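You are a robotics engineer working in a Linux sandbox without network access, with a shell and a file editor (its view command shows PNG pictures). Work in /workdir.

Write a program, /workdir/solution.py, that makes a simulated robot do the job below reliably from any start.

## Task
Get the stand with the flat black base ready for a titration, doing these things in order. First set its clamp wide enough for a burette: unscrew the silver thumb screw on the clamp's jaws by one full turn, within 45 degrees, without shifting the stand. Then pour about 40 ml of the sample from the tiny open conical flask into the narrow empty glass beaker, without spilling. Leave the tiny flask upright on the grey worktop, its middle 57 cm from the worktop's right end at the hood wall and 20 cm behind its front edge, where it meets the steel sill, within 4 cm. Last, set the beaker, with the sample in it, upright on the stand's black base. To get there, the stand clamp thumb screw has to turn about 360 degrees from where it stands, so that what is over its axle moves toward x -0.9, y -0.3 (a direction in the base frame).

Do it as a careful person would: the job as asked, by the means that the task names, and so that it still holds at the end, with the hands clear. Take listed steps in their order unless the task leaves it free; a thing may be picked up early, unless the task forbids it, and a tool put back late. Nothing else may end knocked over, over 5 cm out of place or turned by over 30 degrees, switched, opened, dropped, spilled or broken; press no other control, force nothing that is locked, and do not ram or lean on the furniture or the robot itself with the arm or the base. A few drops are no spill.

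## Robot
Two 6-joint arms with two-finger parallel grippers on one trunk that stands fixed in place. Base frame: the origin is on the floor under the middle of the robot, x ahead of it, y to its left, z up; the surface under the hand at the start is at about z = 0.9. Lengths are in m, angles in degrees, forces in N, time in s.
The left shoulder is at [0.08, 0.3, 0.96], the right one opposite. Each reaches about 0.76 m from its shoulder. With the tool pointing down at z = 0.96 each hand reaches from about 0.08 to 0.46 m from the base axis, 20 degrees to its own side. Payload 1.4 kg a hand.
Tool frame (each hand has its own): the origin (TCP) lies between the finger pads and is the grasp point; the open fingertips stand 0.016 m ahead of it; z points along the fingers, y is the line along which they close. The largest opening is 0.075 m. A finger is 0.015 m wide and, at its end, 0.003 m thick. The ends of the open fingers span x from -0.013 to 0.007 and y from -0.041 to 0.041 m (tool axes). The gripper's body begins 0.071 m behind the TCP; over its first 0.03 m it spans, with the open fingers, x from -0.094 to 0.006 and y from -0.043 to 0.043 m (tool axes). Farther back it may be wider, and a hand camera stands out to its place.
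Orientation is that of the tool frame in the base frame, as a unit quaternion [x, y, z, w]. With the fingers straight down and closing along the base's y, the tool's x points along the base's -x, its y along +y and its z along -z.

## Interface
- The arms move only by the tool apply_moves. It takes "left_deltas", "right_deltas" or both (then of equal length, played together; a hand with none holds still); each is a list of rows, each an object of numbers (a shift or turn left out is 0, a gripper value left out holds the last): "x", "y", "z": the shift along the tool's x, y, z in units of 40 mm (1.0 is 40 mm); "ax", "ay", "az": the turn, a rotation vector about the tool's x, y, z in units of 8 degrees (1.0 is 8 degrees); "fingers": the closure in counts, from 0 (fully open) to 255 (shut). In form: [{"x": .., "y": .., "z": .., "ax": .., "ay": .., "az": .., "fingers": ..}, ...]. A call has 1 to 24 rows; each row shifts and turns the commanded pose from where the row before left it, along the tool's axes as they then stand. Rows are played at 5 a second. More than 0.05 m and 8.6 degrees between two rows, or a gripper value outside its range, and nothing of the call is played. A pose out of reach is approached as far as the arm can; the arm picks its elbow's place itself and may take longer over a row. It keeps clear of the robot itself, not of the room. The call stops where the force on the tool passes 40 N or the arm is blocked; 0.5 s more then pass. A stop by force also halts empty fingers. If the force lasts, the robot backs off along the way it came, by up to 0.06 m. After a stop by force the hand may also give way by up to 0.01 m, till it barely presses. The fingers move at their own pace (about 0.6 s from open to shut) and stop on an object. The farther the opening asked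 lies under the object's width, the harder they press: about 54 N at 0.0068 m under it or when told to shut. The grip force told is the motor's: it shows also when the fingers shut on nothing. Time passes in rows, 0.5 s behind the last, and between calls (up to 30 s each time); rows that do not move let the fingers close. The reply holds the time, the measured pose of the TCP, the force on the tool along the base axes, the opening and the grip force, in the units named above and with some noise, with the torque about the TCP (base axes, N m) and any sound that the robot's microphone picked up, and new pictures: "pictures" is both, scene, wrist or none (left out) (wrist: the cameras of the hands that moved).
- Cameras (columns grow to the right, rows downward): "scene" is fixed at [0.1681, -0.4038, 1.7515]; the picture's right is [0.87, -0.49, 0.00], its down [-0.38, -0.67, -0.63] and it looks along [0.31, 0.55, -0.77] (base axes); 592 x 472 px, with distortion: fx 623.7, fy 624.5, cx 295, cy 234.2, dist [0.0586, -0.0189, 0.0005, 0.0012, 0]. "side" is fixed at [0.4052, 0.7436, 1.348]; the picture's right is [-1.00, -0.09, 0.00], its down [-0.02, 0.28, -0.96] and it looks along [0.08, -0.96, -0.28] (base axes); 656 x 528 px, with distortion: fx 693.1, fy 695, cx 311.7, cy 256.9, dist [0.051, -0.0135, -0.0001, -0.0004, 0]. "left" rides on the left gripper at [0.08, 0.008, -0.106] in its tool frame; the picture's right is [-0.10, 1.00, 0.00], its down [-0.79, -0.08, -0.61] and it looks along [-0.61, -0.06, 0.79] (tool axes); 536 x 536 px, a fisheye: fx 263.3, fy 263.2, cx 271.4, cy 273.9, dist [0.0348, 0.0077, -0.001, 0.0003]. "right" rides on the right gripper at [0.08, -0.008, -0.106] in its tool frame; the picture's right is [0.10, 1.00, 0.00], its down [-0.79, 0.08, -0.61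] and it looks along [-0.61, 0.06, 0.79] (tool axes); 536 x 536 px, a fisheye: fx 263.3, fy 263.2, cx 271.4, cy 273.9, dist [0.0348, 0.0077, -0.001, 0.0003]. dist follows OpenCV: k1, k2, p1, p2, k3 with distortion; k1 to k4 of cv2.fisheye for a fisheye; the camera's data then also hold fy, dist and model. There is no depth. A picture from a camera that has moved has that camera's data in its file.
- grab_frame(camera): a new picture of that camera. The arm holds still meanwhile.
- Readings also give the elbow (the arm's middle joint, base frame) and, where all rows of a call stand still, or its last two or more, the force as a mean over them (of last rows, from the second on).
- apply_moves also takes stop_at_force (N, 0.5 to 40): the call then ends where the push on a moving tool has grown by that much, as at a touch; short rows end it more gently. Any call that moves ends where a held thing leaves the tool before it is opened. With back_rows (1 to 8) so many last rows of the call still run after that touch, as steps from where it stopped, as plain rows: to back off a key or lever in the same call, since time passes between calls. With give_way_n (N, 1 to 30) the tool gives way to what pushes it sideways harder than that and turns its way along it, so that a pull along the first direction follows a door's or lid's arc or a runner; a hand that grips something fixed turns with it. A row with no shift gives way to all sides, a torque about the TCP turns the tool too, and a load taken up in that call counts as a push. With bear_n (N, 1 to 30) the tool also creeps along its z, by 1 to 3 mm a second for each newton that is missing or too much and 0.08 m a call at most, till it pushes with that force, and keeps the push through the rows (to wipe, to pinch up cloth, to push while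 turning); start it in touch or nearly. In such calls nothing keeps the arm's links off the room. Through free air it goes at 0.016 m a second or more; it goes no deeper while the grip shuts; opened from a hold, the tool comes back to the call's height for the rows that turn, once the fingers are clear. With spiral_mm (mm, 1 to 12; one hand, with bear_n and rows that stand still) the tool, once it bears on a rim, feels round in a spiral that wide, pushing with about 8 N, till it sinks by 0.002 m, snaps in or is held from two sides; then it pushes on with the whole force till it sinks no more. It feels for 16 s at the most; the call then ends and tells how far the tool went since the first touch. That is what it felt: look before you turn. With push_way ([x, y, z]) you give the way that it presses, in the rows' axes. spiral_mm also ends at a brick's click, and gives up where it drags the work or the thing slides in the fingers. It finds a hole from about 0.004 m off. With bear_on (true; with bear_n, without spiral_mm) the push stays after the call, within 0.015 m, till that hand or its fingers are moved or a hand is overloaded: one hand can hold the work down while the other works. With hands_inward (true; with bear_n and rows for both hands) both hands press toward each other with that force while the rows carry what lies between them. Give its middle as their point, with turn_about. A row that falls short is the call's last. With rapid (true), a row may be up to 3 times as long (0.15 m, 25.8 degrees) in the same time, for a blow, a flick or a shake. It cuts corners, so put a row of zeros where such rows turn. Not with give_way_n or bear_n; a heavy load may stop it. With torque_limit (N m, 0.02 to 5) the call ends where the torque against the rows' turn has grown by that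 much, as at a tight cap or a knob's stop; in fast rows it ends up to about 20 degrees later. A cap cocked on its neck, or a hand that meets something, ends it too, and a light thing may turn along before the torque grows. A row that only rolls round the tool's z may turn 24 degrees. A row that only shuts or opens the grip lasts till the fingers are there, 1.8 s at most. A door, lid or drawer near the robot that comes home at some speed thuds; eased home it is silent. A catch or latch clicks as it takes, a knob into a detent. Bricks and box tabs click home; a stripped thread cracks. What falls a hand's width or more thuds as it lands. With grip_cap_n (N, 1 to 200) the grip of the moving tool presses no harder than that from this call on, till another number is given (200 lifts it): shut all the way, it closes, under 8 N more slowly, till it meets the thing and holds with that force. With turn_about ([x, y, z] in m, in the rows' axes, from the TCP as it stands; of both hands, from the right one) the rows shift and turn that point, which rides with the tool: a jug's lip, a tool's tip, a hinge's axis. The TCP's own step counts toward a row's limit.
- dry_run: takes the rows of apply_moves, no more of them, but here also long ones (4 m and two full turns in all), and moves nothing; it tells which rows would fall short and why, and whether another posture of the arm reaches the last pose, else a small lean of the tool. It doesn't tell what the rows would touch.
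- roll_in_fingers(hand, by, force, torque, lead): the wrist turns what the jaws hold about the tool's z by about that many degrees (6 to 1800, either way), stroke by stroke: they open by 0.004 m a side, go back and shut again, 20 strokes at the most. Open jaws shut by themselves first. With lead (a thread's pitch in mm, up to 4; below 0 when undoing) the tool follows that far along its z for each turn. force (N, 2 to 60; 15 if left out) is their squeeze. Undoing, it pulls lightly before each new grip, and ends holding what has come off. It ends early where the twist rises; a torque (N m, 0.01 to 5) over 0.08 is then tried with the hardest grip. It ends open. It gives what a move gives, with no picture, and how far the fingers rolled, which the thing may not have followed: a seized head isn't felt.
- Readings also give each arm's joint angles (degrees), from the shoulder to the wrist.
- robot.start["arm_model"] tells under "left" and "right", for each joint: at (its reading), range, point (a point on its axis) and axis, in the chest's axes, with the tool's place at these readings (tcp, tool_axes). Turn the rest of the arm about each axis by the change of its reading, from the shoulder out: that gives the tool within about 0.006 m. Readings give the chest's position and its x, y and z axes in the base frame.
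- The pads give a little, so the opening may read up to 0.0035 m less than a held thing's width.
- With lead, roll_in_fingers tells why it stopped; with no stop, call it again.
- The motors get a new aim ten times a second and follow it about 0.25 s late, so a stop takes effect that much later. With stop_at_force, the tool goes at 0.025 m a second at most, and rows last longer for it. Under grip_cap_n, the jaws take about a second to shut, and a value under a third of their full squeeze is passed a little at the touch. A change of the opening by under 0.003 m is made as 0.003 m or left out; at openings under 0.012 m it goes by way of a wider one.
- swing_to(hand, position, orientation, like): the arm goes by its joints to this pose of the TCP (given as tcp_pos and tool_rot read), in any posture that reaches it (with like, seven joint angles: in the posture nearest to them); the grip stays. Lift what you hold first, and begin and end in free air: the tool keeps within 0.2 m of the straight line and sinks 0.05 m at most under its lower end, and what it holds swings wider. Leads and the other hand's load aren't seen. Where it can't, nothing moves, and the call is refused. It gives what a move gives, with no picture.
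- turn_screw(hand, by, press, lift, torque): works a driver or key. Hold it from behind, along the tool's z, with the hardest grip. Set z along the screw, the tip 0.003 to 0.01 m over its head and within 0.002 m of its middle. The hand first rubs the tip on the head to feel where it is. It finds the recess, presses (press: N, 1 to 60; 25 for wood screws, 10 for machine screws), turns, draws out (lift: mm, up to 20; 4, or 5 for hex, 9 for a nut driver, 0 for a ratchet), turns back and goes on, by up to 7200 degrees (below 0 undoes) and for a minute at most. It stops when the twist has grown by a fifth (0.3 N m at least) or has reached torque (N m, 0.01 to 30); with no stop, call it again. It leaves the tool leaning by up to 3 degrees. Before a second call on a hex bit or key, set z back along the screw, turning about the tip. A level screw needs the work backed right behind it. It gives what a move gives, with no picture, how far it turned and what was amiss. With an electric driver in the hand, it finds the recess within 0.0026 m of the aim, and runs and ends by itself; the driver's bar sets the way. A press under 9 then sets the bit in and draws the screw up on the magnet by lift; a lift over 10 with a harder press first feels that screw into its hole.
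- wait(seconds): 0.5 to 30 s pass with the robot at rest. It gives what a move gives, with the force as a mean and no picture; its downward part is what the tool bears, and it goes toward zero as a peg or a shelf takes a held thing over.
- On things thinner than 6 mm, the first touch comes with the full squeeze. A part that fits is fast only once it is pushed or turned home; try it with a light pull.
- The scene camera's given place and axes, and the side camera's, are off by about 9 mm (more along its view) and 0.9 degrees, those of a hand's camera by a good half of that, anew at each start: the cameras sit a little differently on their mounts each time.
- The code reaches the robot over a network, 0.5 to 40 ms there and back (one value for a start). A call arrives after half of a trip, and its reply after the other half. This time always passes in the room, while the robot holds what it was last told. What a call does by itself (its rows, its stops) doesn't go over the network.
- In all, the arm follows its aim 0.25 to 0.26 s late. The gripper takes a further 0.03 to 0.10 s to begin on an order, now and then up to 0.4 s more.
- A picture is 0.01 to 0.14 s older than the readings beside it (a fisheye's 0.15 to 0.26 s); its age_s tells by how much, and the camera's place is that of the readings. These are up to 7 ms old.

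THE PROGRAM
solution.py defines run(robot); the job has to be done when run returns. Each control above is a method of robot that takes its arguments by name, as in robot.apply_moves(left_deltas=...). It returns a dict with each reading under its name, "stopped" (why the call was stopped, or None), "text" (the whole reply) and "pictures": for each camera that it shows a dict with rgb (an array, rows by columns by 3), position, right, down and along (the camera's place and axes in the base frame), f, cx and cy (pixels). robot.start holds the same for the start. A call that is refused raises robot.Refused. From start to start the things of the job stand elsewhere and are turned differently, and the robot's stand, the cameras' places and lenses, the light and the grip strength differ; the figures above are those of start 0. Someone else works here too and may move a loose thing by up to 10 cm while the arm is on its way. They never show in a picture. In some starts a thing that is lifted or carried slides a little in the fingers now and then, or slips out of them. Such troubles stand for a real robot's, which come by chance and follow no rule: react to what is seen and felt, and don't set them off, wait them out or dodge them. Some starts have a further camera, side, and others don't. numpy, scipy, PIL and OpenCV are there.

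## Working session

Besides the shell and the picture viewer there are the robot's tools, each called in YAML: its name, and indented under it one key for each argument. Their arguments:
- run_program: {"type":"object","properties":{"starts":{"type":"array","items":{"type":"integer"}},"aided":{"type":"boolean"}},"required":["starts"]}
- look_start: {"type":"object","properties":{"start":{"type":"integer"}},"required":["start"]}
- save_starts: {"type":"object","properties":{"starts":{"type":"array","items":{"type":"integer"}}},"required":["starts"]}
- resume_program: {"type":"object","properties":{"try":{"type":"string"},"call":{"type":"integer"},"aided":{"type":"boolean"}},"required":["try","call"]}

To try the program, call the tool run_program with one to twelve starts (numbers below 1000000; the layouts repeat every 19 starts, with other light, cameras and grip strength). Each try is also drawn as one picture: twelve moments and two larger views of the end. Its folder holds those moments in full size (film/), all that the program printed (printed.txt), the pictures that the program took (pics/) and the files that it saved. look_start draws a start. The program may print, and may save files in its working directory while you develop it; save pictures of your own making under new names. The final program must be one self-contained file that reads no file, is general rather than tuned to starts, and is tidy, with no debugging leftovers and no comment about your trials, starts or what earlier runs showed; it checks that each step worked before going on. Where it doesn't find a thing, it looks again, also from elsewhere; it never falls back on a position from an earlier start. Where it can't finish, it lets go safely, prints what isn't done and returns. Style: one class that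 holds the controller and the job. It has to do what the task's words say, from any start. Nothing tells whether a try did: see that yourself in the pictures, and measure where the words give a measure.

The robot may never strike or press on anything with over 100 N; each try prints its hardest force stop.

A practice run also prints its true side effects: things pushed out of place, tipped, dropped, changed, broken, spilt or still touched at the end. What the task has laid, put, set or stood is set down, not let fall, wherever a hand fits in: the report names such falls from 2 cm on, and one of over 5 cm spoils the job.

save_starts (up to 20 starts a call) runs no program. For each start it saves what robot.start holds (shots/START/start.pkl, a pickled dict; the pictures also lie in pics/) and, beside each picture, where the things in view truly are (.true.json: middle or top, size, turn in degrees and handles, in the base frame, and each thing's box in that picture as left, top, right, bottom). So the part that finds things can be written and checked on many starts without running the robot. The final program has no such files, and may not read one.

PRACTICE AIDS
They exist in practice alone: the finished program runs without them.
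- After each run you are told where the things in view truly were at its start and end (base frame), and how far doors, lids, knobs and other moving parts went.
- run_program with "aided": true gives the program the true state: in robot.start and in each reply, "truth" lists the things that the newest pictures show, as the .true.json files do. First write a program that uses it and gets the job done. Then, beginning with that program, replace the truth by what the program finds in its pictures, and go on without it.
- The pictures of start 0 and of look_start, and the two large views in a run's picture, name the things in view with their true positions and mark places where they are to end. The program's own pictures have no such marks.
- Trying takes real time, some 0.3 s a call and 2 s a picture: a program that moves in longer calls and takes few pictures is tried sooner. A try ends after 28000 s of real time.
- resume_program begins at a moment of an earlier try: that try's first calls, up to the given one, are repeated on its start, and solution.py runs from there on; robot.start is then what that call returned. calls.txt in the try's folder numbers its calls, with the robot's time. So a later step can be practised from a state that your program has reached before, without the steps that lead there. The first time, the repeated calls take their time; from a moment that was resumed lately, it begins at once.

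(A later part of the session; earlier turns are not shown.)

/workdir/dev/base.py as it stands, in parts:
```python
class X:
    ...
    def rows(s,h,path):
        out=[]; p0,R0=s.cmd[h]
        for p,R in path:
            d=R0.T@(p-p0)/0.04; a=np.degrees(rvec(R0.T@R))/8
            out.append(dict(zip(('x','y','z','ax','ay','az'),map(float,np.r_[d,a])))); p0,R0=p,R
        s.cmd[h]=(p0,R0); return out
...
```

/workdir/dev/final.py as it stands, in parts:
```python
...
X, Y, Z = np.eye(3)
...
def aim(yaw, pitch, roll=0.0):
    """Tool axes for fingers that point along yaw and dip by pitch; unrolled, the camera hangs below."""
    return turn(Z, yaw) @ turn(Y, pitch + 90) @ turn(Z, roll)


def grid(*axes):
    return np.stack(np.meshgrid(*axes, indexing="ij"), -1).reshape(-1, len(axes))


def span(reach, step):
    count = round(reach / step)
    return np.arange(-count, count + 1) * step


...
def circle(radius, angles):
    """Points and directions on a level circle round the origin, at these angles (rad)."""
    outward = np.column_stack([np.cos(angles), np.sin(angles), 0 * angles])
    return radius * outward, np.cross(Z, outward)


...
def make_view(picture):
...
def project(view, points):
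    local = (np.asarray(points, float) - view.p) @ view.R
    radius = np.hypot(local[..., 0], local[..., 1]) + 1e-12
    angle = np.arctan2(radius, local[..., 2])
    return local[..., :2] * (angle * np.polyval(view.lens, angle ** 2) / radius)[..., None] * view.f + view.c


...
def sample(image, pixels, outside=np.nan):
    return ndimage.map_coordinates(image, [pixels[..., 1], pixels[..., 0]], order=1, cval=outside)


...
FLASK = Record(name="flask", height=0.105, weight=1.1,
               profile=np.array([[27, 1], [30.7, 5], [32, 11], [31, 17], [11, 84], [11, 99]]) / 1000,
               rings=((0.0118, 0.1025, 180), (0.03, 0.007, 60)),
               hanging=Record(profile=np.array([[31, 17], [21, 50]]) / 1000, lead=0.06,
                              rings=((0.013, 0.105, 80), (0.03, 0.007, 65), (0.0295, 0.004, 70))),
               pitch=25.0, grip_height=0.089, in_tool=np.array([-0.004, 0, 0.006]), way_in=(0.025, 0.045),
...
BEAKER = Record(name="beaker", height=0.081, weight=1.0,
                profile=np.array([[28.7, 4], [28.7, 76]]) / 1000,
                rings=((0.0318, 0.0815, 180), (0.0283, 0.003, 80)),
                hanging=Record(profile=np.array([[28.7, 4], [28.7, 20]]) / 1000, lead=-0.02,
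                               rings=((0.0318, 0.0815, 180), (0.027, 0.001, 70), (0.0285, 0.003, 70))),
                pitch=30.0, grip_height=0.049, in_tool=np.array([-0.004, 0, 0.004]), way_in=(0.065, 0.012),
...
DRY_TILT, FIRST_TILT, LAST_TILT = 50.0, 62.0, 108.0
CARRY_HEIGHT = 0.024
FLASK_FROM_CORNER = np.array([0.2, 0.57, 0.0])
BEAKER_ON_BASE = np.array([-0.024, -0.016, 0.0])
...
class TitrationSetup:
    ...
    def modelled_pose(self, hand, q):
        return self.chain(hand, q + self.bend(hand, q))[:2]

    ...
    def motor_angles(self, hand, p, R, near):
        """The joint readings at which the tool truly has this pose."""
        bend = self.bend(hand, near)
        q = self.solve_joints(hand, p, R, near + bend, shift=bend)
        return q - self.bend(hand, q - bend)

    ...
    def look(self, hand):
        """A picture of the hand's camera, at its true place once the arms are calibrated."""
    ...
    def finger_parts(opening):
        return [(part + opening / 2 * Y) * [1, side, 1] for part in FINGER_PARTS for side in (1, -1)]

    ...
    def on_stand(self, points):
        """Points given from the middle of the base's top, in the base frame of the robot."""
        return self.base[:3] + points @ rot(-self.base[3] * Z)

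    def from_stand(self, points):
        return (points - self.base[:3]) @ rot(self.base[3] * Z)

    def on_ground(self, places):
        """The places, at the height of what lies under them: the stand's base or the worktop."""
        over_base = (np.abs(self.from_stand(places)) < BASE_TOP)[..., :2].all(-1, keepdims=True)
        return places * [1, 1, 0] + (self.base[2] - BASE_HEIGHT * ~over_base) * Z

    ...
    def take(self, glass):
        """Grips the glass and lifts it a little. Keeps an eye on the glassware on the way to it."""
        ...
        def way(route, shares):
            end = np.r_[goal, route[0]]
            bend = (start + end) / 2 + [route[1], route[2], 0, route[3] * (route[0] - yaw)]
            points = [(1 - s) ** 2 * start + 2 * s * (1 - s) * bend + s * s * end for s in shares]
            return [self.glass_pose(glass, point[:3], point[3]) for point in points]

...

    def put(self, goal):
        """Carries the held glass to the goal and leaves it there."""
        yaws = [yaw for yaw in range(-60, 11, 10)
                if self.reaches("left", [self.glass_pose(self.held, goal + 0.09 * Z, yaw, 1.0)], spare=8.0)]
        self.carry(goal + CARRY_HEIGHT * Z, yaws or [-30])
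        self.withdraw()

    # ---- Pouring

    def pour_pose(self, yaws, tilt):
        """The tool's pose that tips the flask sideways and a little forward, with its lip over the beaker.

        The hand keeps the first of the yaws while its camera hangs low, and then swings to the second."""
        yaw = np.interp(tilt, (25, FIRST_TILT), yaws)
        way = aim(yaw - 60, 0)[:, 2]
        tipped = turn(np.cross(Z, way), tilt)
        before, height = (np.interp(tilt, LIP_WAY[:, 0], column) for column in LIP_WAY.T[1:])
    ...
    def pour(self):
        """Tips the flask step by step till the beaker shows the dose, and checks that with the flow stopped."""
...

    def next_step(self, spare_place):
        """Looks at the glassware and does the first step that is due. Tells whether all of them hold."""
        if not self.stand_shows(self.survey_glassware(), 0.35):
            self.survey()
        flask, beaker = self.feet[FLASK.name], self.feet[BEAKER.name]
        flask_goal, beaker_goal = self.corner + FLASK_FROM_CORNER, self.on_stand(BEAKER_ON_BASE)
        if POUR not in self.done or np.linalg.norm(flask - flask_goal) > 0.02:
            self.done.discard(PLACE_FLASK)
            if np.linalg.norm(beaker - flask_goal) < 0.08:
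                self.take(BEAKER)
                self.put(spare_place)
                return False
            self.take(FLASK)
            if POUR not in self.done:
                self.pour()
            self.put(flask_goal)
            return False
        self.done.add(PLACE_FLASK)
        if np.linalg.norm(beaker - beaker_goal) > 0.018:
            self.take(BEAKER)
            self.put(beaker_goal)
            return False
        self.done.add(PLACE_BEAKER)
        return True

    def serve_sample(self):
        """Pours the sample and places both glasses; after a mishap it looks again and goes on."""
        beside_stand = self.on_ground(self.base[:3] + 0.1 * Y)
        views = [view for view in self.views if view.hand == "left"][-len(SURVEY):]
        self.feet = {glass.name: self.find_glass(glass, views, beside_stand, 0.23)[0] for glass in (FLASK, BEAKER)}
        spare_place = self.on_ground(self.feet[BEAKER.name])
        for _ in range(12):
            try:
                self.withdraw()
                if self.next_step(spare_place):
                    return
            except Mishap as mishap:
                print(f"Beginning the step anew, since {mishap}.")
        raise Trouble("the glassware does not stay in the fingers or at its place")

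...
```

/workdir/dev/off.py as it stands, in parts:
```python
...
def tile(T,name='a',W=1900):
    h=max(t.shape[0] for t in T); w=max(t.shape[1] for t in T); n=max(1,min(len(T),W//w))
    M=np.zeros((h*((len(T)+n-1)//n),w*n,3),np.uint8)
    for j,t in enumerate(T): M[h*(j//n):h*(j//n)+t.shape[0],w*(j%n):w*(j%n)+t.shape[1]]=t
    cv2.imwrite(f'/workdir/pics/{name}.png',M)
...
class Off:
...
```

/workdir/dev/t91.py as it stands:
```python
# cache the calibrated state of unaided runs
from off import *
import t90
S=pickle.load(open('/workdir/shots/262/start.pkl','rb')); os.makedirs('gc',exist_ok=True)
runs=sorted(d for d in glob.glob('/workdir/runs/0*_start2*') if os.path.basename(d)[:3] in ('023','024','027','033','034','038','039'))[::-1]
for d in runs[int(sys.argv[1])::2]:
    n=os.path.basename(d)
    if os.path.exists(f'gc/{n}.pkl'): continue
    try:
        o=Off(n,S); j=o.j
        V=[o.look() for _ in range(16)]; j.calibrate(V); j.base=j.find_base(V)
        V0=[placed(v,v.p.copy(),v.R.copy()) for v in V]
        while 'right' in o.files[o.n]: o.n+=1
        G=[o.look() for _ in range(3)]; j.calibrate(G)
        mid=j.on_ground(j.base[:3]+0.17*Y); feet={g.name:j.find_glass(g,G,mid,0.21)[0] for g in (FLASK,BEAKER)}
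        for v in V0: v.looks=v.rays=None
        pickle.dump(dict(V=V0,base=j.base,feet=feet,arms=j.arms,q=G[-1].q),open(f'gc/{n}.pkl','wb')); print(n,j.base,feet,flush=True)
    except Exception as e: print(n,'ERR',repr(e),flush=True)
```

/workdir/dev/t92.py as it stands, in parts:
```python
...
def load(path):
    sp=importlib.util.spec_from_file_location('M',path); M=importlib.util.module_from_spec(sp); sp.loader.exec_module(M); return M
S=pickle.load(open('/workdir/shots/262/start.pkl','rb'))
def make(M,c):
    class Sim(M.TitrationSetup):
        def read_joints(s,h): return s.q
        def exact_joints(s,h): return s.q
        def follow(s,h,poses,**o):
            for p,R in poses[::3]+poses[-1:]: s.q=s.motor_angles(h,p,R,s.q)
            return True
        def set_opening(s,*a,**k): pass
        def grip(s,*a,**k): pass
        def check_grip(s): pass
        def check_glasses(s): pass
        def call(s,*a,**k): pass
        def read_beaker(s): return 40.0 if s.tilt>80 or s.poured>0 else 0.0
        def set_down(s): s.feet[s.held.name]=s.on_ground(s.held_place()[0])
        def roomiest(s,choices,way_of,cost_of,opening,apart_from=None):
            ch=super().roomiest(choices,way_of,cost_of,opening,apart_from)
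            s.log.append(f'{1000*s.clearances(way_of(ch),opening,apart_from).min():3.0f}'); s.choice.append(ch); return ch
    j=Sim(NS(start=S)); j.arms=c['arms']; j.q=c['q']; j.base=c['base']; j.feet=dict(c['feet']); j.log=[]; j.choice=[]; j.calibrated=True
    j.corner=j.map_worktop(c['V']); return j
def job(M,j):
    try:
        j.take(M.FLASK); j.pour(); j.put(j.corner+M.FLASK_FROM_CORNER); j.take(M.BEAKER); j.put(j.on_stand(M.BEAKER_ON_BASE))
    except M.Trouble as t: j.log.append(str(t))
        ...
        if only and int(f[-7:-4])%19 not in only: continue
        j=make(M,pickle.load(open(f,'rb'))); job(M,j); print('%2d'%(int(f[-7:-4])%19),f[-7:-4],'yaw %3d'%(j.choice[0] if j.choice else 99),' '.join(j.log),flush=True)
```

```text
truly, at the start (base frame, m): stand clamp thumb screw middle [0.557, -0.192, 1.11], turned to 0.0 degrees (shut 0.0, open 720.0); tiny conical flask middle [0.481, 0.051, 0.953], turned -65.0 degrees; narrow beaker middle [0.474, -0.044, 0.941], turned -76.0 degrees; hood worktop middle [0.725, 0.805, 0.885], turned -90.0 degrees; retort stand base top [0.517, -0.187, 0.919], turned -90.0 degrees; heat knob middle [0.429, 0.235, 0.966], turned to 0.0 degrees (shut 0.0, open 270.0); pump plug middle [0.291, -0.605, 0.985], turned -117.0 degrees; cold water valve middle [0.28, -0.601, 1.135], turned to 180.0 degrees (shut 0.0, open 180.0); stir knob middle [0.429, 0.14, 0.966], turned to 90.0 degrees (shut 0.0, open 270.0); air valve middle [0.28, -0.601, 1.209], turned to -0.0 degrees (shut 0.0, open 180.0); pliers handle middle [0.457, -0.468, 0.907], turned to -0.0 degrees (shut 0.0, open 24.0); spare hose middle [0.427, -0.36, 0.892]; hotplate stirrer middle [0.513, 0.188, 1.15], turned -90.0 degrees; pliers middle [0.471,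 -0.441, 0.907], turned 173.0 degrees; large flask middle [0.548, 0.19, 1.101], turned -104.0 degrees; nitrogen valve middle [0.28, -0.601, 1.279], turned to -0.0 degrees (shut 0.0, open 180.0)
truly, at the end (base frame, m): stand clamp thumb screw middle [0.557, -0.192, 1.11], turned to 349.5 degrees (shut 0.0, open 720.0); tiny conical flask middle [0.597, 0.002, 0.953], turned -72.0 degrees; narrow beaker middle [0.505, -0.184, 0.961], turned -77.0 degrees; hood worktop middle [0.725, 0.805, 0.885], turned -90.0 degrees; retort stand base top [0.517, -0.187, 0.919], turned -90.0 degrees; heat knob middle [0.429, 0.235, 0.966], turned to 0.0 degrees (shut 0.0, open 270.0); stir knob middle [0.429, 0.14, 0.966], turned to 90.0 degrees (shut 0.0, open 270.0); spare hose middle [0.427, -0.36, 0.892]; stand clamp jaw middle [0.527, -0.174, 1.109], turned to 0.1 degrees (shut 0.0, open 55.0); cold water valve middle [0.28, -0.601, 1.135], turned to 180.0 degrees (shut 0.0, open 180.0); air valve middle [0.28, -0.601, 1.209], turned to -0.0 degrees (shut 0.0, open 180.0); large flask middle [0.548, 0.19, 1.101], turned -104.0 degrees; thermometer middle [0.548, 0.186, 1.166], turned -135.0 degrees; pliers middle [0.471, -0.441, 0.907], turned 173.0 degrees; nitrogen valve middle [0.28, -0.601, 1.279], turned to -0.0 degrees (shut 0.0, open 180.0); pump plug middle [0.291, -0.605, 0.985], turned -117.0 degrees
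truly, parts that move: stand clamp thumb screw turns from 0 (shut) to 720 (open) degrees: 0 at the start, 0 to 349.5 on the way, 349.5 at the end; heat knob turns from 0 (shut) to 270 (open) degrees: 0 at the start, 0 to 0 on the way, 0 at the end; cold water valve turns from 0 (shut) to 180 (open) degrees: 180 at the start, 180 to 180 on the way, 180 at the end; stir knob turns from 0 (shut) to 270 (open) degrees: 90 at the start, 90 to 90 on the way, 90 at the end; air valve turns from 0 (shut) to 180 (open) degrees: -0 at the start, -0 to -0 on the way, -0 at the end; pliers handle turns from 0 (shut) to 24 (open) degrees: -0 at the start, -0 to -0 on the way, -0 at the end; nitrogen valve turns from 0 (shut) to 180 (open) degrees: -0 at the start, -0 to -0 on the way, -0 at the end; hotplate power switch turns from -11 (shut) to 11 (open) degrees: 11 at the start, 11 to 11 on the way, 11 at the end
Done; the beaker shows about 43 ml.

start 291: the program ran to its end; ended at 658 s after 392 calls; force stops 0; side effects: none; picture: runs/041_start291/film.png
truly, at the start (base frame, m): stand clamp thumb screw middle [0.607, -0.142, 1.11], turned to 0.0 degrees (shut 0.0, open 720.0); tiny conical flask middle [0.578, 0.11, 0.953], turned -3.0 degrees; narrow beaker middle [0.491, 0.031, 0.941], turned -20.0 degrees; hood worktop middle [0.775, 0.855, 0.885], turned -90.0 degrees; retort stand base top [0.567, -0.137, 0.919], turned -90.0 degrees; spare hose middle [0.477, -0.316, 0.891]; heat knob middle [0.479, 0.285, 0.966], turned to 0.0 degrees (shut 0.0, open 270.0); stir knob middle [0.479, 0.19, 0.966], turned to 90.0 degrees (shut 0.0, open 270.0); pliers middle [0.521, -0.391, 0.907], turned 173.0 degrees; pliers handle middle [0.507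, -0.418, 0.907], turned to -0.0 degrees (shut 0.0, open 24.0); hotplate stirrer middle [0.563, 0.238, 1.15], turned -90.0 degrees; pump plug middle [0.341, -0.555, 0.985], turned -117.0 degrees; white wipe middle [0.542, -0.486, 0.901], its own corners [[0.486, -0.459, 0.901], [0.489, -0.459, 0.902], [0.598, -0.462, 0.902], [0.595, -0.462, 0.901]], 55% lying open; filter flask middle [0.63, -0.371, 0.975], turned -90.0 degrees; retort stand middle [0.579, -0.115, 1.21], turned -90.0 degrees; large flask middle [0.598, 0.24, 1.101], turned -104.0 degrees
truly, at the end (base frame, m): stand clamp thumb screw middle [0.607, -0.142, 1.11], turned to 354.1 degrees (shut 0.0, open 720.0); tiny conical flask middle [0.66, 0.058, 0.953], turned -8.0 degrees; narrow beaker middle [0.554, -0.132, 0.961], turned -19.0 degrees; hood worktop middle [0.775, 0.855, 0.885], turned -90.0 degrees; retort stand base top [0.567, -0.137, 0.919], turned -90.0 degrees; cold water valve middle [0.33, -0.551, 1.135], turned to 180.0 degrees (shut 0.0, open 180.0); air valve middle [0.33, -0.551, 1.209], turned to -0.0 degrees (shut 0.0, open 180.0); heat knob middle [0.479, 0.285, 0.966], turned to 0.0 degrees (shut 0.0, open 270.0); stir knob middle [0.479, 0.19, 0.966], turned to 90.0 degrees (shut 0.0, open 270.0); nitrogen valve middle [0.33, -0.551, 1.279], turned to -0.0 degrees (shut 0.0, open 180.0); pump plug middle [0.341, -0.555, 0.985], turned -117.0 degrees; spare hose middle [0.477, -0.316, 0.891]; pliers middle [0.521, -0.391, 0.907], turned 173.0 degrees; pliers handle middle [0.507, -0.418, 0.907], turned to -0.0 degrees (shut 0.0, open 24.0); large flask middle [0.598, 0.24, 1.101], turned -104.0 degrees; thermometer middle [0.598, 0.236, 1.166], turned -135.0 degrees
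truly, parts that move: stand clamp thumb screw turns from 0 (shut) to 720 (open) degrees: 0 at the start, 0 to 354.1 on the way, 354.1 at the end; heat knob turns from 0 (shut) to 270 (open) degrees: 0 at the start, 0 to 0 on the way, 0 at the end; stir knob turns from 0 (shut) to 270 (open) degrees: 90 at the start, 90 to 90 on the way, 90 at the end; pliers handle turns from 0 (shut) to 24 (open) degrees: -0 at the start, -0 to -0 on the way, -0 at the end; cold water valve turns from 0 (shut) to 180 (open) degrees: 180 at the start, 180 to 180 on the way, 180 at the end; air valve turns from 0 (shut) to 180 (open) degrees: -0 at the start, -0 to -0 on the way, -0 at the end; stand clamp jaw turns from 0 (shut) to 55 (open) degrees: 0.1 at the start, 0.1 to 0.1 on the way, 0.1 at the end; hotplate power switch turns from -11 (shut) to 11 (open) degrees: 11 at the start, 11 to 11 on the way, 11 at the end
Done; the beaker shows about 40 ml.

start 292: the program ran to its end; ended at 629 s after 380 calls; force stops 0; side effects: none; picture: runs/041_start292/film.png
truly, at the start (base frame, m): stand clamp thumb screw middle [0.557, -0.092, 1.11], turned to 0.0 degrees (shut 0.0, open 720.0); tiny conical flask middle [0.491, 0.16, 0.953], turned -14.0 degrees; narrow beaker middle [0.503, 0.057, 0.941], turned 112.0 degrees; hood worktop middle [0.725, 0.905, 0.885], turned -90.0 degrees; retort stand base top [0.517, -0.087, 0.919], turned -90.0 degrees; heat knob middle [0.429, 0.335, 0.966], turned to 0.0 degrees (shut 0.0, open 270.0); pliers middle [0.471, -0.341, 0.907], turned 173.0 degrees; spare hose middle [0.427, -0.26, 0.892]; stir knob middle [0.429, 0.24, 0.966], turned to 90.0 degrees (shut 0.0, open 270.0); pliers handle middle [0.457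, -0.368, 0.907], turned to -0.0 degrees (shut 0.0, open 24.0); funnel adaptor middle [0.58, -0.329, 1.059], turned -90.0 degrees; filter flask middle [0.58, -0.321, 0.975], turned -90.0 degrees; funnel clamp middle [0.58, -0.366, 1.09], turned -90.0 degrees; white wipe middle [0.492, -0.436, 0.901], its own corners [[0.436, -0.409, 0.901], [0.439, -0.409, 0.902], [0.548, -0.412, 0.902], [0.545, -0.412, 0.901]], 55% lying open; filter funnel middle [0.58, -0.322, 1.167], turned -62.0 degrees; hotplate stirrer middle [0.513, 0.288, 1.15], turned -90.0 degrees
truly, at the end (base frame, m): stand clamp thumb screw middle [0.557, -0.092, 1.11], turned to 354.7 degrees (shut 0.0, open 720.0); tiny conical flask middle [0.614, 0.103, 0.953], turned -15.0 degrees; narrow beaker middle [0.505, -0.085, 0.961], turned 112.0 degrees; hood worktop middle [0.725, 0.905, 0.885], turned -90.0 degrees; retort stand base top [0.517, -0.087, 0.919], turned -90.0 degrees; cold water valve middle [0.28, -0.501, 1.135], turned to 180.0 degrees (shut 0.0, open 180.0); air valve middle [0.28, -0.501, 1.209], turned to -0.0 degrees (shut 0.0, open 180.0); heat knob middle [0.429, 0.335, 0.966], turned to 0.0 degrees (shut 0.0, open 270.0); stir knob middle [0.429, 0.24, 0.966], turned to 90.0 degrees (shut 0.0, open 270.0); nitrogen valve middle [0.28, -0.501, 1.279], turned to -0.0 degrees (shut 0.0, open 180.0); pump plug middle [0.291, -0.505, 0.985], turned -117.0 degrees; large flask middle [0.548, 0.29, 1.101], turned -104.0 degrees; thermometer middle [0.548, 0.286, 1.166], turned -135.0 degrees; spare hose middle [0.427, -0.26, 0.892]; pliers middle [0.471, -0.341, 0.907], turned 173.0 degrees; pliers handle middle [0.457, -0.368, 0.907], turned to -0.0 degrees (shut 0.0, open 24.0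)
truly, parts that move: stand clamp thumb screw turns from 0 (shut) to 720 (open) degrees: 0 at the start, 0 to 354.7 on the way, 354.7 at the end; heat knob turns from 0 (shut) to 270 (open) degrees: 0 at the start, 0 to 0 on the way, 0 at the end; stir knob turns from 0 (shut) to 270 (open) degrees: 90 at the start, 90 to 90 on the way, 90 at the end; pliers handle turns from 0 (shut) to 24 (open) degrees: -0 at the start, -0 to -0 on the way, -0 at the end; air valve turns from 0 (shut) to 180 (open) degrees: -0 at the start, -0 to -0 on the way, -0 at the end; cold water valve turns from 0 (shut) to 180 (open) degrees: 180 at the start, 180 to 180 on the way, 180 at the end; stand clamp jaw turns from 0 (shut) to 55 (open) degrees: 0.1 at the start, 0.1 to 0.1 on the way, 0.1 at the end; hotplate power switch turns from -11 (shut) to 11 (open) degrees: 11 at the start, 11 to 11 on the way, 11 at the end
Done; the beaker shows about 43 ml.

start 293: the program ran to its end; ended at 628 s after 385 calls; force stops 0; side effects: none; picture: runs/041_start293/film.png
truly, at the start (base frame, m): stand clamp thumb screw middle [0.557, -0.192, 1.11], turned to 0.0 degrees (shut 0.0, open 720.0); tiny conical flask middle [0.516, 0.061, 0.953], turned -80.0 degrees; narrow beaker middle [0.447, -0.043, 0.941], turned -61.0 degrees; hood worktop middle [0.725, 0.805, 0.885], turned -90.0 degrees; retort stand base top [0.517, -0.187, 0.919], turned -90.0 degrees; heat knob middle [0.429, 0.235, 0.966], turned to 0.0 degrees (shut 0.0, open 270.0); pump plug middle [0.291, -0.605, 0.985], turned -117.0 degrees; cold water valve middle [0.28, -0.601, 1.135], turned to 180.0 degrees (shut 0.0, open 180.0); stir knob middle [0.429, 0.14, 0.966], turned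 to 90.0 degrees (shut 0.0, open 270.0); air valve middle [0.28, -0.601, 1.209], turned to -0.0 degrees (shut 0.0, open 180.0); pliers handle middle [0.457, -0.468, 0.907], turned to -0.0 degrees (shut 0.0, open 24.0); hotplate stirrer middle [0.513, 0.188, 1.15], turned -90.0 degrees; spare hose middle [0.427, -0.36, 0.892]; pliers middle [0.471, -0.441, 0.907], turned 173.0 degrees; large flask middle [0.548, 0.19, 1.101], turned -104.0 degrees; nitrogen valve middle [0.28, -0.601, 1.279], turned to -0.0 degrees (shut 0.0, open 180.0)
truly, at the end (base frame, m): stand clamp thumb screw middle [0.556, -0.193, 1.11], turned to 355.4 degrees (shut 0.0, open 720.0); tiny conical flask middle [0.612, 0.003, 0.953], turned -105.0 degrees; narrow beaker middle [0.502, -0.179, 0.961], turned -61.0 degrees; hood worktop middle [0.725, 0.805, 0.885], turned -90.0 degrees; retort stand base top [0.516, -0.188, 0.919], turned -90.0 degrees; heat knob middle [0.429, 0.235, 0.966], turned to 0.0 degrees (shut 0.0, open 270.0); stir knob middle [0.429, 0.14, 0.966], turned to 90.0 degrees (shut 0.0, open 270.0); cold water valve middle [0.28, -0.601, 1.135], turned to 180.0 degrees (shut 0.0, open 180.0); spare hose middle [0.427, -0.36, 0.892]; air valve middle [0.28, -0.601, 1.209], turned to -0.0 degrees (shut 0.0, open 180.0); stand clamp jaw middle [0.526, -0.175, 1.109], turned to 0.1 degrees (shut 0.0, open 55.0); large flask middle [0.548, 0.19, 1.101], turned -104.0 degrees; thermometer middle [0.548, 0.186, 1.166], turned -135.0 degrees; nitrogen valve middle [0.28, -0.601, 1.279], turned to -0.0 degrees (shut 0.0, open 180.0); pump plug middle [0.291, -0.605, 0.985], turned -117.0 degrees; hotplate stirrer middle [0.513, 0.188, 1.15], turned -90.0 degrees
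truly, parts that move: stand clamp thumb screw turns from 0 (shut) to 720 (open) degrees: 0 at the start, 0 to 355.4 on the way, 355.4 at the end; heat knob turns from 0 (shut) to 270 (open) degrees: 0 at the start, 0 to 0 on the way, 0 at the end; cold water valve turns from 0 (shut) to 180 (open) degrees: 180 at the start, 180 to 180 on the way, 180 at the end; stir knob turns from 0 (shut) to 270 (open) degrees: 90 at the start, 90 to 90 on the way, 90 at the end; air valve turns from 0 (shut) to 180 (open) degrees: -0 at the start, -0 to -0 on the way, -0 at the end; pliers handle turns from 0 (shut) to 24 (open) degrees: -0 at the start, -0 to -0 on the way, -0 at the end; nitrogen valve turns from 0 (shut) to 180 (open) degrees: -0 at the start, -0 to -0 on the way, -0 at the end; hotplate power switch turns from -11 (shut) to 11 (open) degrees: 11 at the start, 11 to 11 on the way, 11 at the end
Done; the beaker shows about 40 ml.

start 298: the program ran to its end; ended at 673 s after 407 calls; force stops 0; side effects: none; picture: runs/041_start298/film.png
truly, at the start (base frame, m): stand clamp thumb screw middle [0.557, -0.142, 1.11], turned to 0.0 degrees (shut 0.0, open 720.0); tiny conical flask middle [0.448, 0.108, 0.953], turned 98.0 degrees; narrow beaker middle [0.482, 0.012, 0.941], turned -170.0 degrees; hood worktop middle [0.725, 0.855, 0.885], turned -90.0 degrees; retort stand base top [0.517, -0.137, 0.919], turned -90.0 degrees; funnel adaptor middle [0.58, -0.379, 1.059], turned -90.0 degrees; heat knob middle [0.429, 0.285, 0.966], turned to 0.0 degrees (shut 0.0, open 270.0); filter flask middle [0.58, -0.371, 0.975], turned -90.0 degrees; spare hose middle [0.427, -0.31, 0.892]; pliers middle [0.471, -0.391, 0.907], turned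 173.0 degrees; funnel clamp middle [0.58, -0.416, 1.09], turned -90.0 degrees; filter funnel middle [0.58, -0.372, 1.167], turned -62.0 degrees; stir knob middle [0.429, 0.19, 0.966], turned to 90.0 degrees (shut 0.0, open 270.0); pliers handle middle [0.457, -0.418, 0.907], turned to -0.0 degrees (shut 0.0, open 24.0); stand clamp jaw middle [0.527, -0.124, 1.109], turned to 0.2 degrees (shut 0.0, open 55.0); spout cap middle [0.615, -0.464, 1.032], turned -172.0 degrees
truly, at the end (base frame, m): stand clamp thumb screw middle [0.557, -0.142, 1.11], turned to 354.8 degrees (shut 0.0, open 720.0); tiny conical flask middle [0.61, 0.051, 0.953], turned 100.0 degrees; narrow beaker middle [0.505, -0.132, 0.961], turned -164.0 degrees; hood worktop middle [0.725, 0.855, 0.885], turned -90.0 degrees; retort stand base top [0.517, -0.137, 0.919], turned -90.0 degrees; heat knob middle [0.429, 0.285, 0.966], turned to 0.0 degrees (shut 0.0, open 270.0); cold water valve middle [0.28, -0.551, 1.135], turned to 180.0 degrees (shut 0.0, open 180.0); stir knob middle [0.429, 0.19, 0.966], turned to 90.0 degrees (shut 0.0, open 270.0); air valve middle [0.28, -0.551, 1.209], turned to -0.0 degrees (shut 0.0, open 180.0); spare hose middle [0.427, -0.31, 0.892]; nitrogen valve middle [0.28, -0.551, 1.279], turned to -0.0 degrees (shut 0.0, open 180.0); pump plug middle [0.291, -0.555, 0.985], turned -117.0 degrees; large flask middle [0.548, 0.24, 1.101], turned -104.0 degrees; thermometer middle [0.548, 0.236, 1.166], turned -135.0 degrees; pliers middle [0.471, -0.391, 0.907], turned 173.0 degrees; pliers handle middle [0.457, -0.418, 0.907], turned to -0.0 degrees (shut 0.0, open 24.0)
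truly, parts that move: stand clamp thumb screw turns from 0 (shut) to 720 (open) degrees: 0 at the start, 0 to 354.8 on the way, 354.8 at the end; heat knob turns from 0 (shut) to 270 (open) degrees: 0 at the start, 0 to 0 on the way, 0 at the end; stir knob turns from 0 (shut) to 270 (open) degrees: 90 at the start, 90 to 90 on the way, 90 at the end; pliers handle turns from 0 (shut) to 24 (open) degrees: -0 at the start, -0 to -0 on the way, -0 at the end; stand clamp jaw turns from 0 (shut) to 55 (open) degrees: 0.2 at the start, 0.1 to 0.2 on the way, 0.1 at the end; cold water valve turns from 0 (shut) to 180 (open) degrees: 180 at the start, 180 to 180 on the way, 180 at the end; hotplate power switch turns from -11 (shut) to 11 (open) degrees: 11 at the start, 11 to 11 on the way, 11 at the end; air valve turns from 0 (shut) to 180 (open) degrees: -0 at the start, -0 to -0 on the way, -0 at the end
Done; the beaker shows about 44 ml.

start 300: the program ran to its end; ended at 642 s after 386 calls; force stops 0; side effects: none; picture: runs/041_start300/film.png
truly, at the start (base frame, m): stand clamp thumb screw middle [0.557, -0.092, 1.11], turned to 0.0 degrees (shut 0.0, open 720.0); tiny conical flask middle [0.531, 0.153, 0.953], turned 106.0 degrees; narrow beaker middle [0.433, 0.092, 0.941], turned 78.0 degrees; hood worktop middle [0.725, 0.905, 0.885], turned -90.0 degrees; retort stand base top [0.517, -0.087, 0.919], turned -90.0 degrees; heat knob middle [0.429, 0.335, 0.966], turned to 0.0 degrees (shut 0.0, open 270.0); pliers middle [0.471, -0.341, 0.907], turned 173.0 degrees; spare hose middle [0.427, -0.26, 0.892]; stir knob middle [0.429, 0.24, 0.966], turned to 90.0 degrees (shut 0.0, open 270.0); pliers handle middle [0.457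, -0.368, 0.907], turned to -0.0 degrees (shut 0.0, open 24.0); funnel adaptor middle [0.58, -0.329, 1.059], turned -90.0 degrees; filter flask middle [0.58, -0.321, 0.975], turned -90.0 degrees; funnel clamp middle [0.58, -0.366, 1.09], turned -90.0 degrees; white wipe middle [0.492, -0.436, 0.901], its own corners [[0.436, -0.409, 0.901], [0.439, -0.409, 0.902], [0.548, -0.412, 0.902], [0.545, -0.412, 0.901]], 55% lying open; filter funnel middle [0.58, -0.322, 1.167], turned -62.0 degrees; pump plug middle [0.291, -0.505, 0.985], turned -117.0 degrees
truly, at the end (base frame, m): stand clamp thumb screw middle [0.557, -0.092, 1.11], turned to 359.3 degrees (shut 0.0, open 720.0); tiny conical flask middle [0.605, 0.11, 0.953], turned 96.0 degrees; narrow beaker middle [0.506, -0.083, 0.961], turned 78.0 degrees; hood worktop middle [0.725, 0.905, 0.885], turned -90.0 degrees; retort stand base top [0.517, -0.087, 0.919], turned -90.0 degrees; cold water valve middle [0.28, -0.501, 1.135], turned to 180.0 degrees (shut 0.0, open 180.0); air valve middle [0.28, -0.501, 1.209], turned to -0.0 degrees (shut 0.0, open 180.0); heat knob middle [0.429, 0.336, 0.966], turned to 0.0 degrees (shut 0.0, open 270.0); stir knob middle [0.429, 0.241, 0.966], turned to 90.0 degrees (shut 0.0, open 270.0); pump plug middle [0.291, -0.505, 0.985], turned -117.0 degrees; nitrogen valve middle [0.28, -0.501, 1.279], turned to -0.0 degrees (shut 0.0, open 180.0); spare hose middle [0.427, -0.26, 0.892]; pliers middle [0.471, -0.341, 0.907], turned 173.0 degrees; pliers handle middle [0.457, -0.368, 0.907], turned to -0.0 degrees (shut 0.0, open 24.0); large flask middle [0.548, 0.29, 1.101], turned -104.0 degrees; thermometer middle [0.548, 0.286, 1.166], turned -135.0 degrees
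truly, parts that move: stand clamp thumb screw turns from 0 (shut) to 720 (open) degrees: 0 at the start, 0 to 359.3 on the way, 359.3 at the end; heat knob turns from 0 (shut) to 270 (open) degrees: 0 at the start, 0 to 0 on the way, 0 at the end; stir knob turns from 0 (shut) to 270 (open) degrees: 90 at the start, 90 to 90 on the way, 90 at the end; pliers handle turns from 0 (shut) to 24 (open) degrees: -0 at the start, -0 to -0 on the way, -0 at the end; cold water valve turns from 0 (shut) to 180 (open) degrees: 180 at the start, 180 to 180 on the way, 180 at the end; air valve turns from 0 (shut) to 180 (open) degrees: -0 at the start, -0 to -0 on the way, -0 at the end; stand clamp jaw turns from 0 (shut) to 55 (open) degrees: 0.1 at the start, 0.1 to 0.1 on the way, 0.1 at the end; hotplate power switch turns from -11 (shut) to 11 (open) degrees: 11 at the start, 11 to 11 on the way, 11 at the end
Done; the beaker shows about 35 ml.
```

```bash
cd /workdir/dev; export OMP_NUM_THREADS=1; ls ../runs/041_start300/film ../runs/041_start281/film | tr '\n' ' '; python3 - <<'E'
from off import *
fs=sorted(glob.glob('/workdir/runs/041_start300/pics/*left.png'))[9:]
S=pickle.load(open('/workdir/shots/262/start.pkl','rb')); o=Off('041_start300',S); m=o.mount['left']
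for f in fs:
    d=json.load(open(f[:-4]+'.json')); d['rgb']=np.zeros((2,2,3)); v=make_view(d); R=v.R@m[1].T; p=v.p-R@m[0]
    print(os.path.basename(f)[:3],'tcp',p.round(3),'cam',v.p.round(3),'yaw %.0f'%np.degrees(np.arctan2(R[1,2],R[0,2])),end=' | ' if fs.index(f)%2==0 else '\n')
T=[cv2.imread(f) for s in (300,281) for f in sorted(glob.glob(f'/workdir/runs/041_start{s}/film/*.png'))[-3:]]
tile([cv2.resize(t,(500,400),interpolation=cv2.INTER_AREA) for t in T],W=1500)
E
```

```text
../runs/041_start281/film: 00_0s.png 01_25s.png 02_50s.png 03_101s.png 04_142s.png 05_184s.png 06_230s.png 07_288s.png 08_364s.png 09_509s.png 10_630s.png 11_749s.png  ../runs/041_start300/film: 00_0s.png 01_25s.png 02_50s.png 03_96s.png 04_135s.png 05_174s.png 06_221s.png 07_277s.png 08_351s.png 09_438s.png 10_544s.png 11_642s.png 230 tcp [0.457 0.149 1.052] cam [0.362 0.236 1.082] yaw -39 | 233 tcp [0.419 0.144 1.034] cam [0.294 0.185 1.027] yaw -14
236 tcp [0.46  0.125 1.057] cam [0.337 0.121 1.105] yaw 8 | 241 tcp [0.506 0.159 1.06 ] cam [0.379 0.186 1.037] yaw -8
244 tcp [0.507 0.159 1.021] cam [0.38  0.187 0.998] yaw -8 | 248 tcp [0.532 0.155 0.975] cam [0.404 0.183 0.952] yaw -8
253 tcp [0.533 0.155 0.998] cam [0.405 0.183 0.978] yaw -8 | 257 tcp [0.511 0.174 1.004] cam [0.382 0.192 0.983] yaw -3
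260 tcp [0.481 0.178 1.006] cam [0.35  0.185 0.984] yaw 1 | 263 tcp [0.435 0.177 1.006] cam [0.304 0.172 0.984] yaw 7
266 tcp [0.379 0.161 1.006] cam [0.249 0.145 0.982] yaw 13 | 268 tcp [0.379 0.161 1.006] cam [0.249 0.145 0.982] yaw 13
271 tcp [0.396 0.141 1.019] cam [0.265 0.128 1.028] yaw 27 | 275 tcp [0.434 0.129 1.012] cam [0.322 0.186 1.055] yaw 8
279 tcp [0.445 0.128 1.012] cam [0.355 0.205 1.07 ] yaw 1 | 283 tcp [0.445 0.127 1.008] cam [0.354 0.201 1.07 ] yaw 4
287 tcp [0.445 0.127 1.01 ] cam [0.354 0.198 1.074] yaw 6 | 292 tcp [0.445 0.127 1.008] cam [0.353 0.194 1.075] yaw 8
296 tcp [0.445 0.126 1.01 ] cam [0.352 0.191 1.079] yaw 9 | 300 tcp [0.447 0.123 1.013] cam [0.353 0.185 1.083] yaw 11
304 tcp [0.446 0.124 1.013] cam [0.351 0.182 1.085] yaw 12 | 308 tcp [0.445 0.124 1.014] cam [0.349 0.178 1.088] yaw 14
313 tcp [0.444 0.123 1.014] cam [0.348 0.174 1.089] yaw 15 | 317 tcp [0.445 0.121 1.016] cam [0.348 0.17  1.092] yaw 16
321 tcp [0.444 0.121 1.015] cam [0.347 0.167 1.092] yaw 17 | 325 tcp [0.445 0.121 1.017] cam [0.347 0.165 1.094] yaw 17
330 tcp [0.444 0.12  1.018] cam [0.345 0.161 1.096] yaw 18 | 334 tcp [0.444 0.119 1.018] cam [0.346 0.16  1.096] yaw 19
338 tcp [0.434 0.128 1.015] cam [0.323 0.186 1.058] yaw 8 | 343 tcp [0.426 0.179 1.004] cam [0.296 0.165 0.98 ] yaw 11
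346 tcp [0.471 0.183 1.007] cam [0.341 0.177 0.983] yaw 7 | 349 tcp [0.513 0.177 1.005] cam [0.383 0.184 0.982] yaw 1
352 tcp [0.557 0.152 1.005] cam [0.429 0.178 0.983] yaw -7 | 355 tcp [0.602 0.114 1.006] cam [0.481 0.163 0.984] yaw -18
372 tcp [0.494 0.128 1.051] cam [0.399 0.215 1.082] yaw -39 | 375 tcp [0.459 0.121 1.034] cam [0.334 0.162 1.027] yaw -14
378 tcp [0.493 0.104 1.056] cam [0.366 0.1   1.095] yaw 8 | 383 tcp [0.376 0.119 1.061] cam [0.254 0.168 1.05 ] yaw -18
386 tcp [0.376 0.118 0.946] cam [0.254 0.168 0.936] yaw -18 | 390 tcp [0.437 0.097 0.936] cam [0.315 0.146 0.925] yaw -18
395 tcp [0.44  0.096 0.96 ] cam [0.318 0.146 0.951] yaw -18 | 399 tcp [0.464 0.039 0.979] cam [0.342 0.09  0.97 ] yaw -18
402 tcp [ 0.486 -0.017  0.981] cam [0.364 0.033 0.971] yaw -18 | 405 tcp [ 0.509 -0.074  0.984] cam [ 0.387 -0.024  0.974] yaw -18
421 tcp [0.53  0.043 1.058] cam [0.434 0.129 1.087] yaw -38 | 424 tcp [0.495 0.035 1.034] cam [0.369 0.076 1.028] yaw -14
427 tcp [0.514 0.015 1.053] cam [0.383 0.01  1.073] yaw 8 | 
```

View /workdir/pics/a.png

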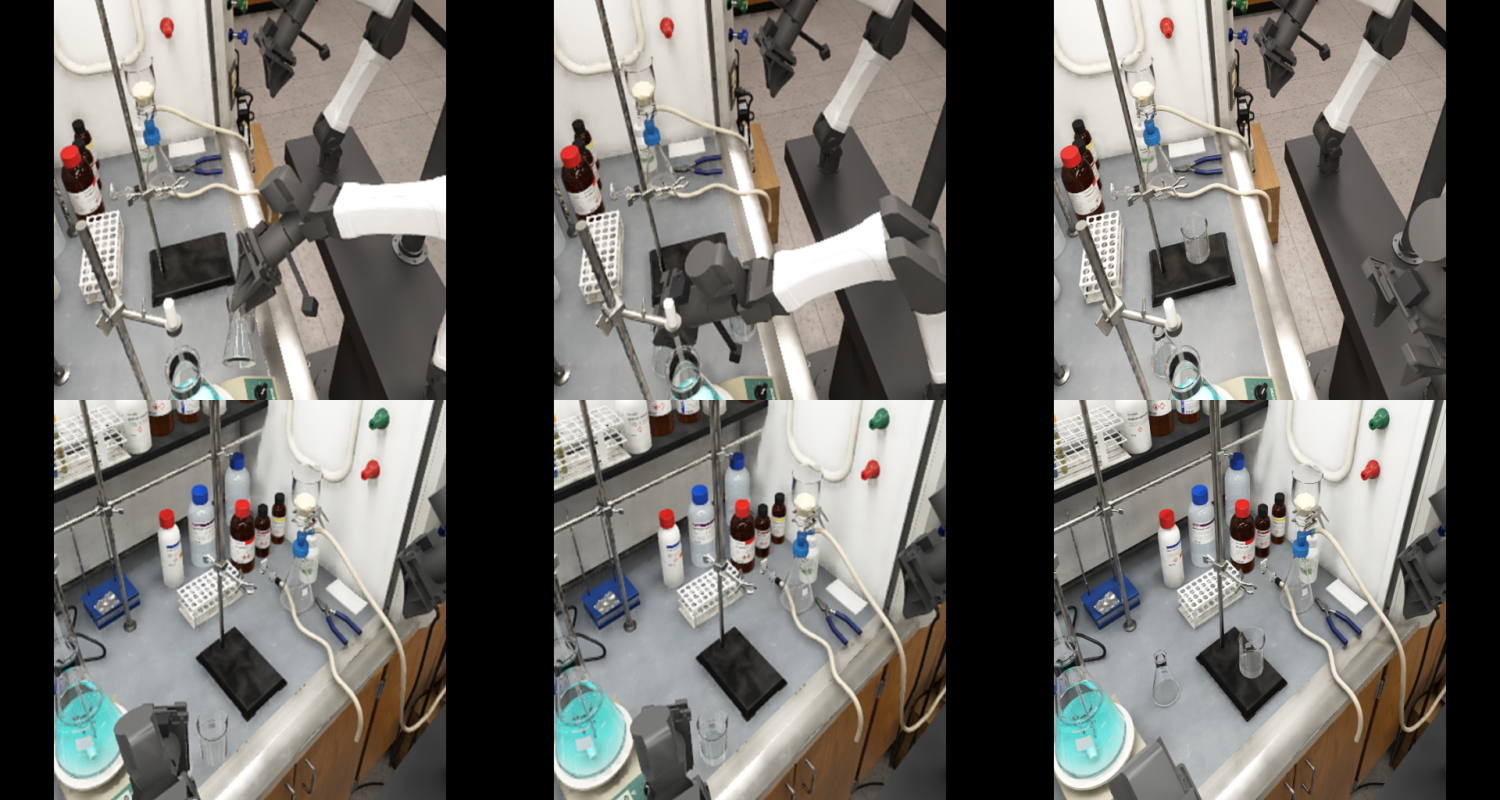

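```bash
cd /workdir/dev; export OMP_NUM_THREADS=1; cp final.py v23/final41.py; cat > t94.py <<'E'
from t92 import *
M=load('final.py'); rows=[]; short=[]
# lines across the hotplate's side (true wall 0.297 left of the base's middle), in the stand's frame
xs=np.arange(-0.09,0.1,0.003); ys=np.arange(0.25,0.33,0.005)
for f in sorted(glob.glob('gc/*.pkl'))[::2]:
    c=pickle.load(open(f,'rb')); j=make(M,c); P=j.on_stand(M.grid(xs,ys,[-M.BASE_HEIGHT])); ring=j.on_stand(M.grid(xs,[-0.1,-0.09,0.09,0.1],[-M.BASE_HEIGHT])); L=[]
    for v in c['V']:
        a,b=(M.sample(v.grey,M.project(v,Q)) for Q in (P,ring)); L.append(a)
    sh=np.nanmedian(L,0).reshape(len(xs),-1); ref=np.nanmedian([M.sample(v.grey,M.project(v,ring)) for v in c['V']])
    rows.append(np.median(sh/ref,0))
    D=j.from_stand(j.surroundings.data); D=D[(D[:,1]>0.15)&(D[:,2]<0)]
    short.append([D[np.abs(D[:,0]-x)<0.012,1].min()-0.297 for x in (-0.09,-0.06,-0.02,0.02,0.06)])
np.set_printoptions(precision=2,suppress=True,linewidth=200)
print('mm from wall',((ys-0.297)*1000).round())
for q in (0,50,100): print('shade',q,np.percentile(rows,q,0))
for q in (0,50,100): print('map short by',q,np.percentile(short,q,0)*1000)
E
python3 -W ignore t94.py
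```

```text
mm from wall [-47. -42. -37. -32. -27. -22. -17. -12.  -7.  -2.   3.   8.  13.  18.  23.  28.  33.]
shade 0 [0.86 0.83 0.79 0.75 0.73 0.67 0.58 0.51 0.43 0.32 0.37 0.49 0.52 0.52 0.54 0.56 0.59]
shade 50 [0.9  0.88 0.86 0.82 0.77 0.71 0.66 0.61 0.56 0.54 0.55 0.58 0.63 0.65 0.66 0.66 0.68]
shade 100 [0.97 0.96 0.95 0.88 0.87 0.82 0.79 0.74 0.63 0.64 0.73 0.72 0.74 0.78 0.76 0.79 0.8 ]
map short by 0 [-10.51  -9.97 -10.89 -11.54 -12.02]
map short by 50 [ 2.19  2.75  1.22 -4.61 -7.1 ]
map short by 100 [13.72 12.58 12.85  8.98  4.95]
```

```bash
cd /workdir/dev; export OMP_NUM_THREADS=1; python3 - <<'E'
s=open('final.py').read()
def sub(a,b):
    global s
    assert s.count(a)==1,a; s=s.replace(a,b)
sub('''    # ---- Pouring
''','''    def room_for_flask(self, places, flask_goal):
        """How much room to spare the flask has, on the beaker's left and at its goal, with the beaker at the places."""
        beside = self.surroundings.query(places + POURING_LANE * Y / 2 + 0.075 * Z)[0] - POURING_LANE / 2
        return np.minimum(beside, np.linalg.norm(places - flask_goal, axis=-1) - 0.08)

    def make_room(self, flask_goal):
        """Sets the beaker on the nearest free place if it is in the flask's way. Tells whether it did."""
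        flask, beaker = self.feet[FLASK.name], self.feet[BEAKER.name]
        places = self.on_ground(beaker + grid(span(0.12, 0.01), span(0.12, 0.01), [0]))
        free = places[(self.room_for_flask(places, flask_goal) > 0.02) & (self.surroundings.query(places)[0] > 0.06)
                      & (np.linalg.norm(places - flask, axis=1) > 0.09) & (places[:, 0] > self.corner[0] + 0.045)]
        if self.room_for_flask(beaker, flask_goal) > 0 or len(free) == 0:
            return False
        self.take(BEAKER)
        self.put(free[np.linalg.norm(free - beaker, axis=1).argmin()])
        return True

    # ---- Pouring
''')
sub('''CARRY_HEIGHT = 0.024
''','''POURING_LANE = 0.135  # the free width that the flask needs from the beaker's middle to its left
CARRY_HEIGHT = 0.024
''')
sub('''            if np.linalg.norm(beaker - flask_goal) < 0.08:
                self.take(BEAKER)
                self.put(spare_place)
                return False
''','''            if self.make_room(flask_goal):
                return False
''')
sub('def next_step(self, spare_place):','def next_step(self):')
sub('''        spare_place = self.on_ground(self.feet[BEAKER.name])
''','')
sub('self.next_step(spare_place)','self.next_step()')
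open('final.py','w').write(s)
t=open('t92.py').read()
t=t.replace("""            for p,R in poses[::3]+poses[-1:]: s.q=s.motor_angles(h,p,R,s.q)
""","""            for p,R in poses[::3]+poses[-1:]:
                s.q=s.motor_angles(h,p,R,s.q); parts=[M.HAND_BULK]+s.finger_parts(s.held.width if s.held else 0.06)
                if s.held: parts+=[s.hold+(M.circle(r,np.arange(24)*np.pi/12)[0]+z*M.Z)@M.aim(0,s.held.pitch) for r,z in s.held.profile]
                P=s.from_stand(p+np.vstack(parts)@R.T); top=np.interp(P[:,0],[-0.107,-0.055],[0.02,0.085])
                s.true=min(s.true,np.linalg.norm(np.maximum([-0.107-P[:,0],P[:,0]-0.14,0.297-P[:,1],P[:,2]-top],0),axis=0).min())
""").replace("j.log=[];","j.log=[]; j.true=1;")
t=t.replace("""        j.take(M.FLASK); j.pour()""","""        b=j.feet['beaker']
        if hasattr(j,'make_room') and j.make_room(j.corner+M.FLASK_FROM_CORNER): j.log.append('moved%s'%((j.feet['beaker']-b)[:2]*1000).round())
        j.take(M.FLASK); j.pour()""").replace("'yaw %3d'%(j.choice[0] if j.choice else 99)","'wall %2.0f |'%(1000*j.true)")
open('t92.py','w').write(t)
E
awk 'length>120' final.py; (timeout 560 python3 t92.py v23/final41.py > p0.txt 2>&1 & timeout 560 python3 t92.py final.py > p1.txt 2>&1 & wait); paste <(cut -c1-16 p0.txt) <(cut -c8-90 p1.txt) | awk '$4<16 || /moved|room|reach/'; wc -l p0.txt p1.txt
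```

```text
 6 215 wall 14 |	wall 14 |  18  26  24  19  40  20
 6 253 wall 13 |	wall 13 |  19  23  24  11  40  20
 6 272 wall 13 |	wall 13 |  16  28  24  18  40  20
15 205 wall 15 |	wall 17 |  40  40 moved[ 20. -30.]  19  40  24  20  39  21
15 224 wall 17 |	wall 20 |  40  40 moved[ 20. -20.]  18  37  24  19  40  21
15 243 wall 20 |	wall 20 |  40  40 moved[ 20. -20.]  22  38  24  19  40  21
15 262 wall 18 |	wall 18 |  40  40 moved[ 20. -20.]  20  36  24  19  40  21
  63 p0.txt
  63 p1.txt
 126 total
```

```bash
cd /workdir/dev; export OMP_NUM_THREADS=1; sed -i "s/'038','039')/'038','039','041')/" t91.py; (python3 t91.py 0 > g0.txt 2>&1 & python3 t91.py 1 > g1.txt 2>&1 & wait); python3 t92.py v23/final41.py 15 6 | grep -E " (281|300|291) "; python3 t92.py final.py 15 6 | grep -E " (281|300|291) "; python3 - <<'E'
from off import *
import t92
for st in (300,281):
    c=pickle.load(open(f'gc/041_start{st}.pkl','rb')); o=Off(f'041_start{st}',t92.S); j=o.j; j.arms=c['arms']; j.base=c['base']; j.calibrated=True; out=[]; T=[]
    while o.n<len(o.files):
        v=o.look(0.025)
        if v.hand=='left' and v.call>100:
            p,R=j.modelled_pose('left',v.q); foot=j.from_stand(p+R@(FLASK.in_tool-FLASK.grip_height*Z@aim(0,25)))
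            if foot[1]>0.25: out.append(f'{v.call}:({foot[0]*1000:.0f},{(0.297-0.032-foot[1])*1000:.0f},{foot[2]*1000:.0f})'); T.append((v.call,v.rgb))
    print(st,'flask foot x, gap to wall, z:',' '.join(out))
    if st==300:
        tile([cv2.putText(np.ascontiguousarray(im[::-1,::-1,::-1][170:470,60:380]),str(n),(3,16),0,0.6,(0,255,255),2) for n,im in T if n in (257,260,263,343,346,349)],W=960)
E
```

```text
 6 291 wall 13 |  16  28  24  17  40  20
15 281 wall 13 |  18  22  15  22  40  21
 6 291 wall 13 |  16  28  24  17  40  20
15 281 wall 13 |  18  22  15  22  40  21Traceback (most recent call last):
  File "<stdin>", line 4, in <module>
FileNotFoundError: [Errno 2] No such file or directory: 'gc/041_start300.pkl'
```

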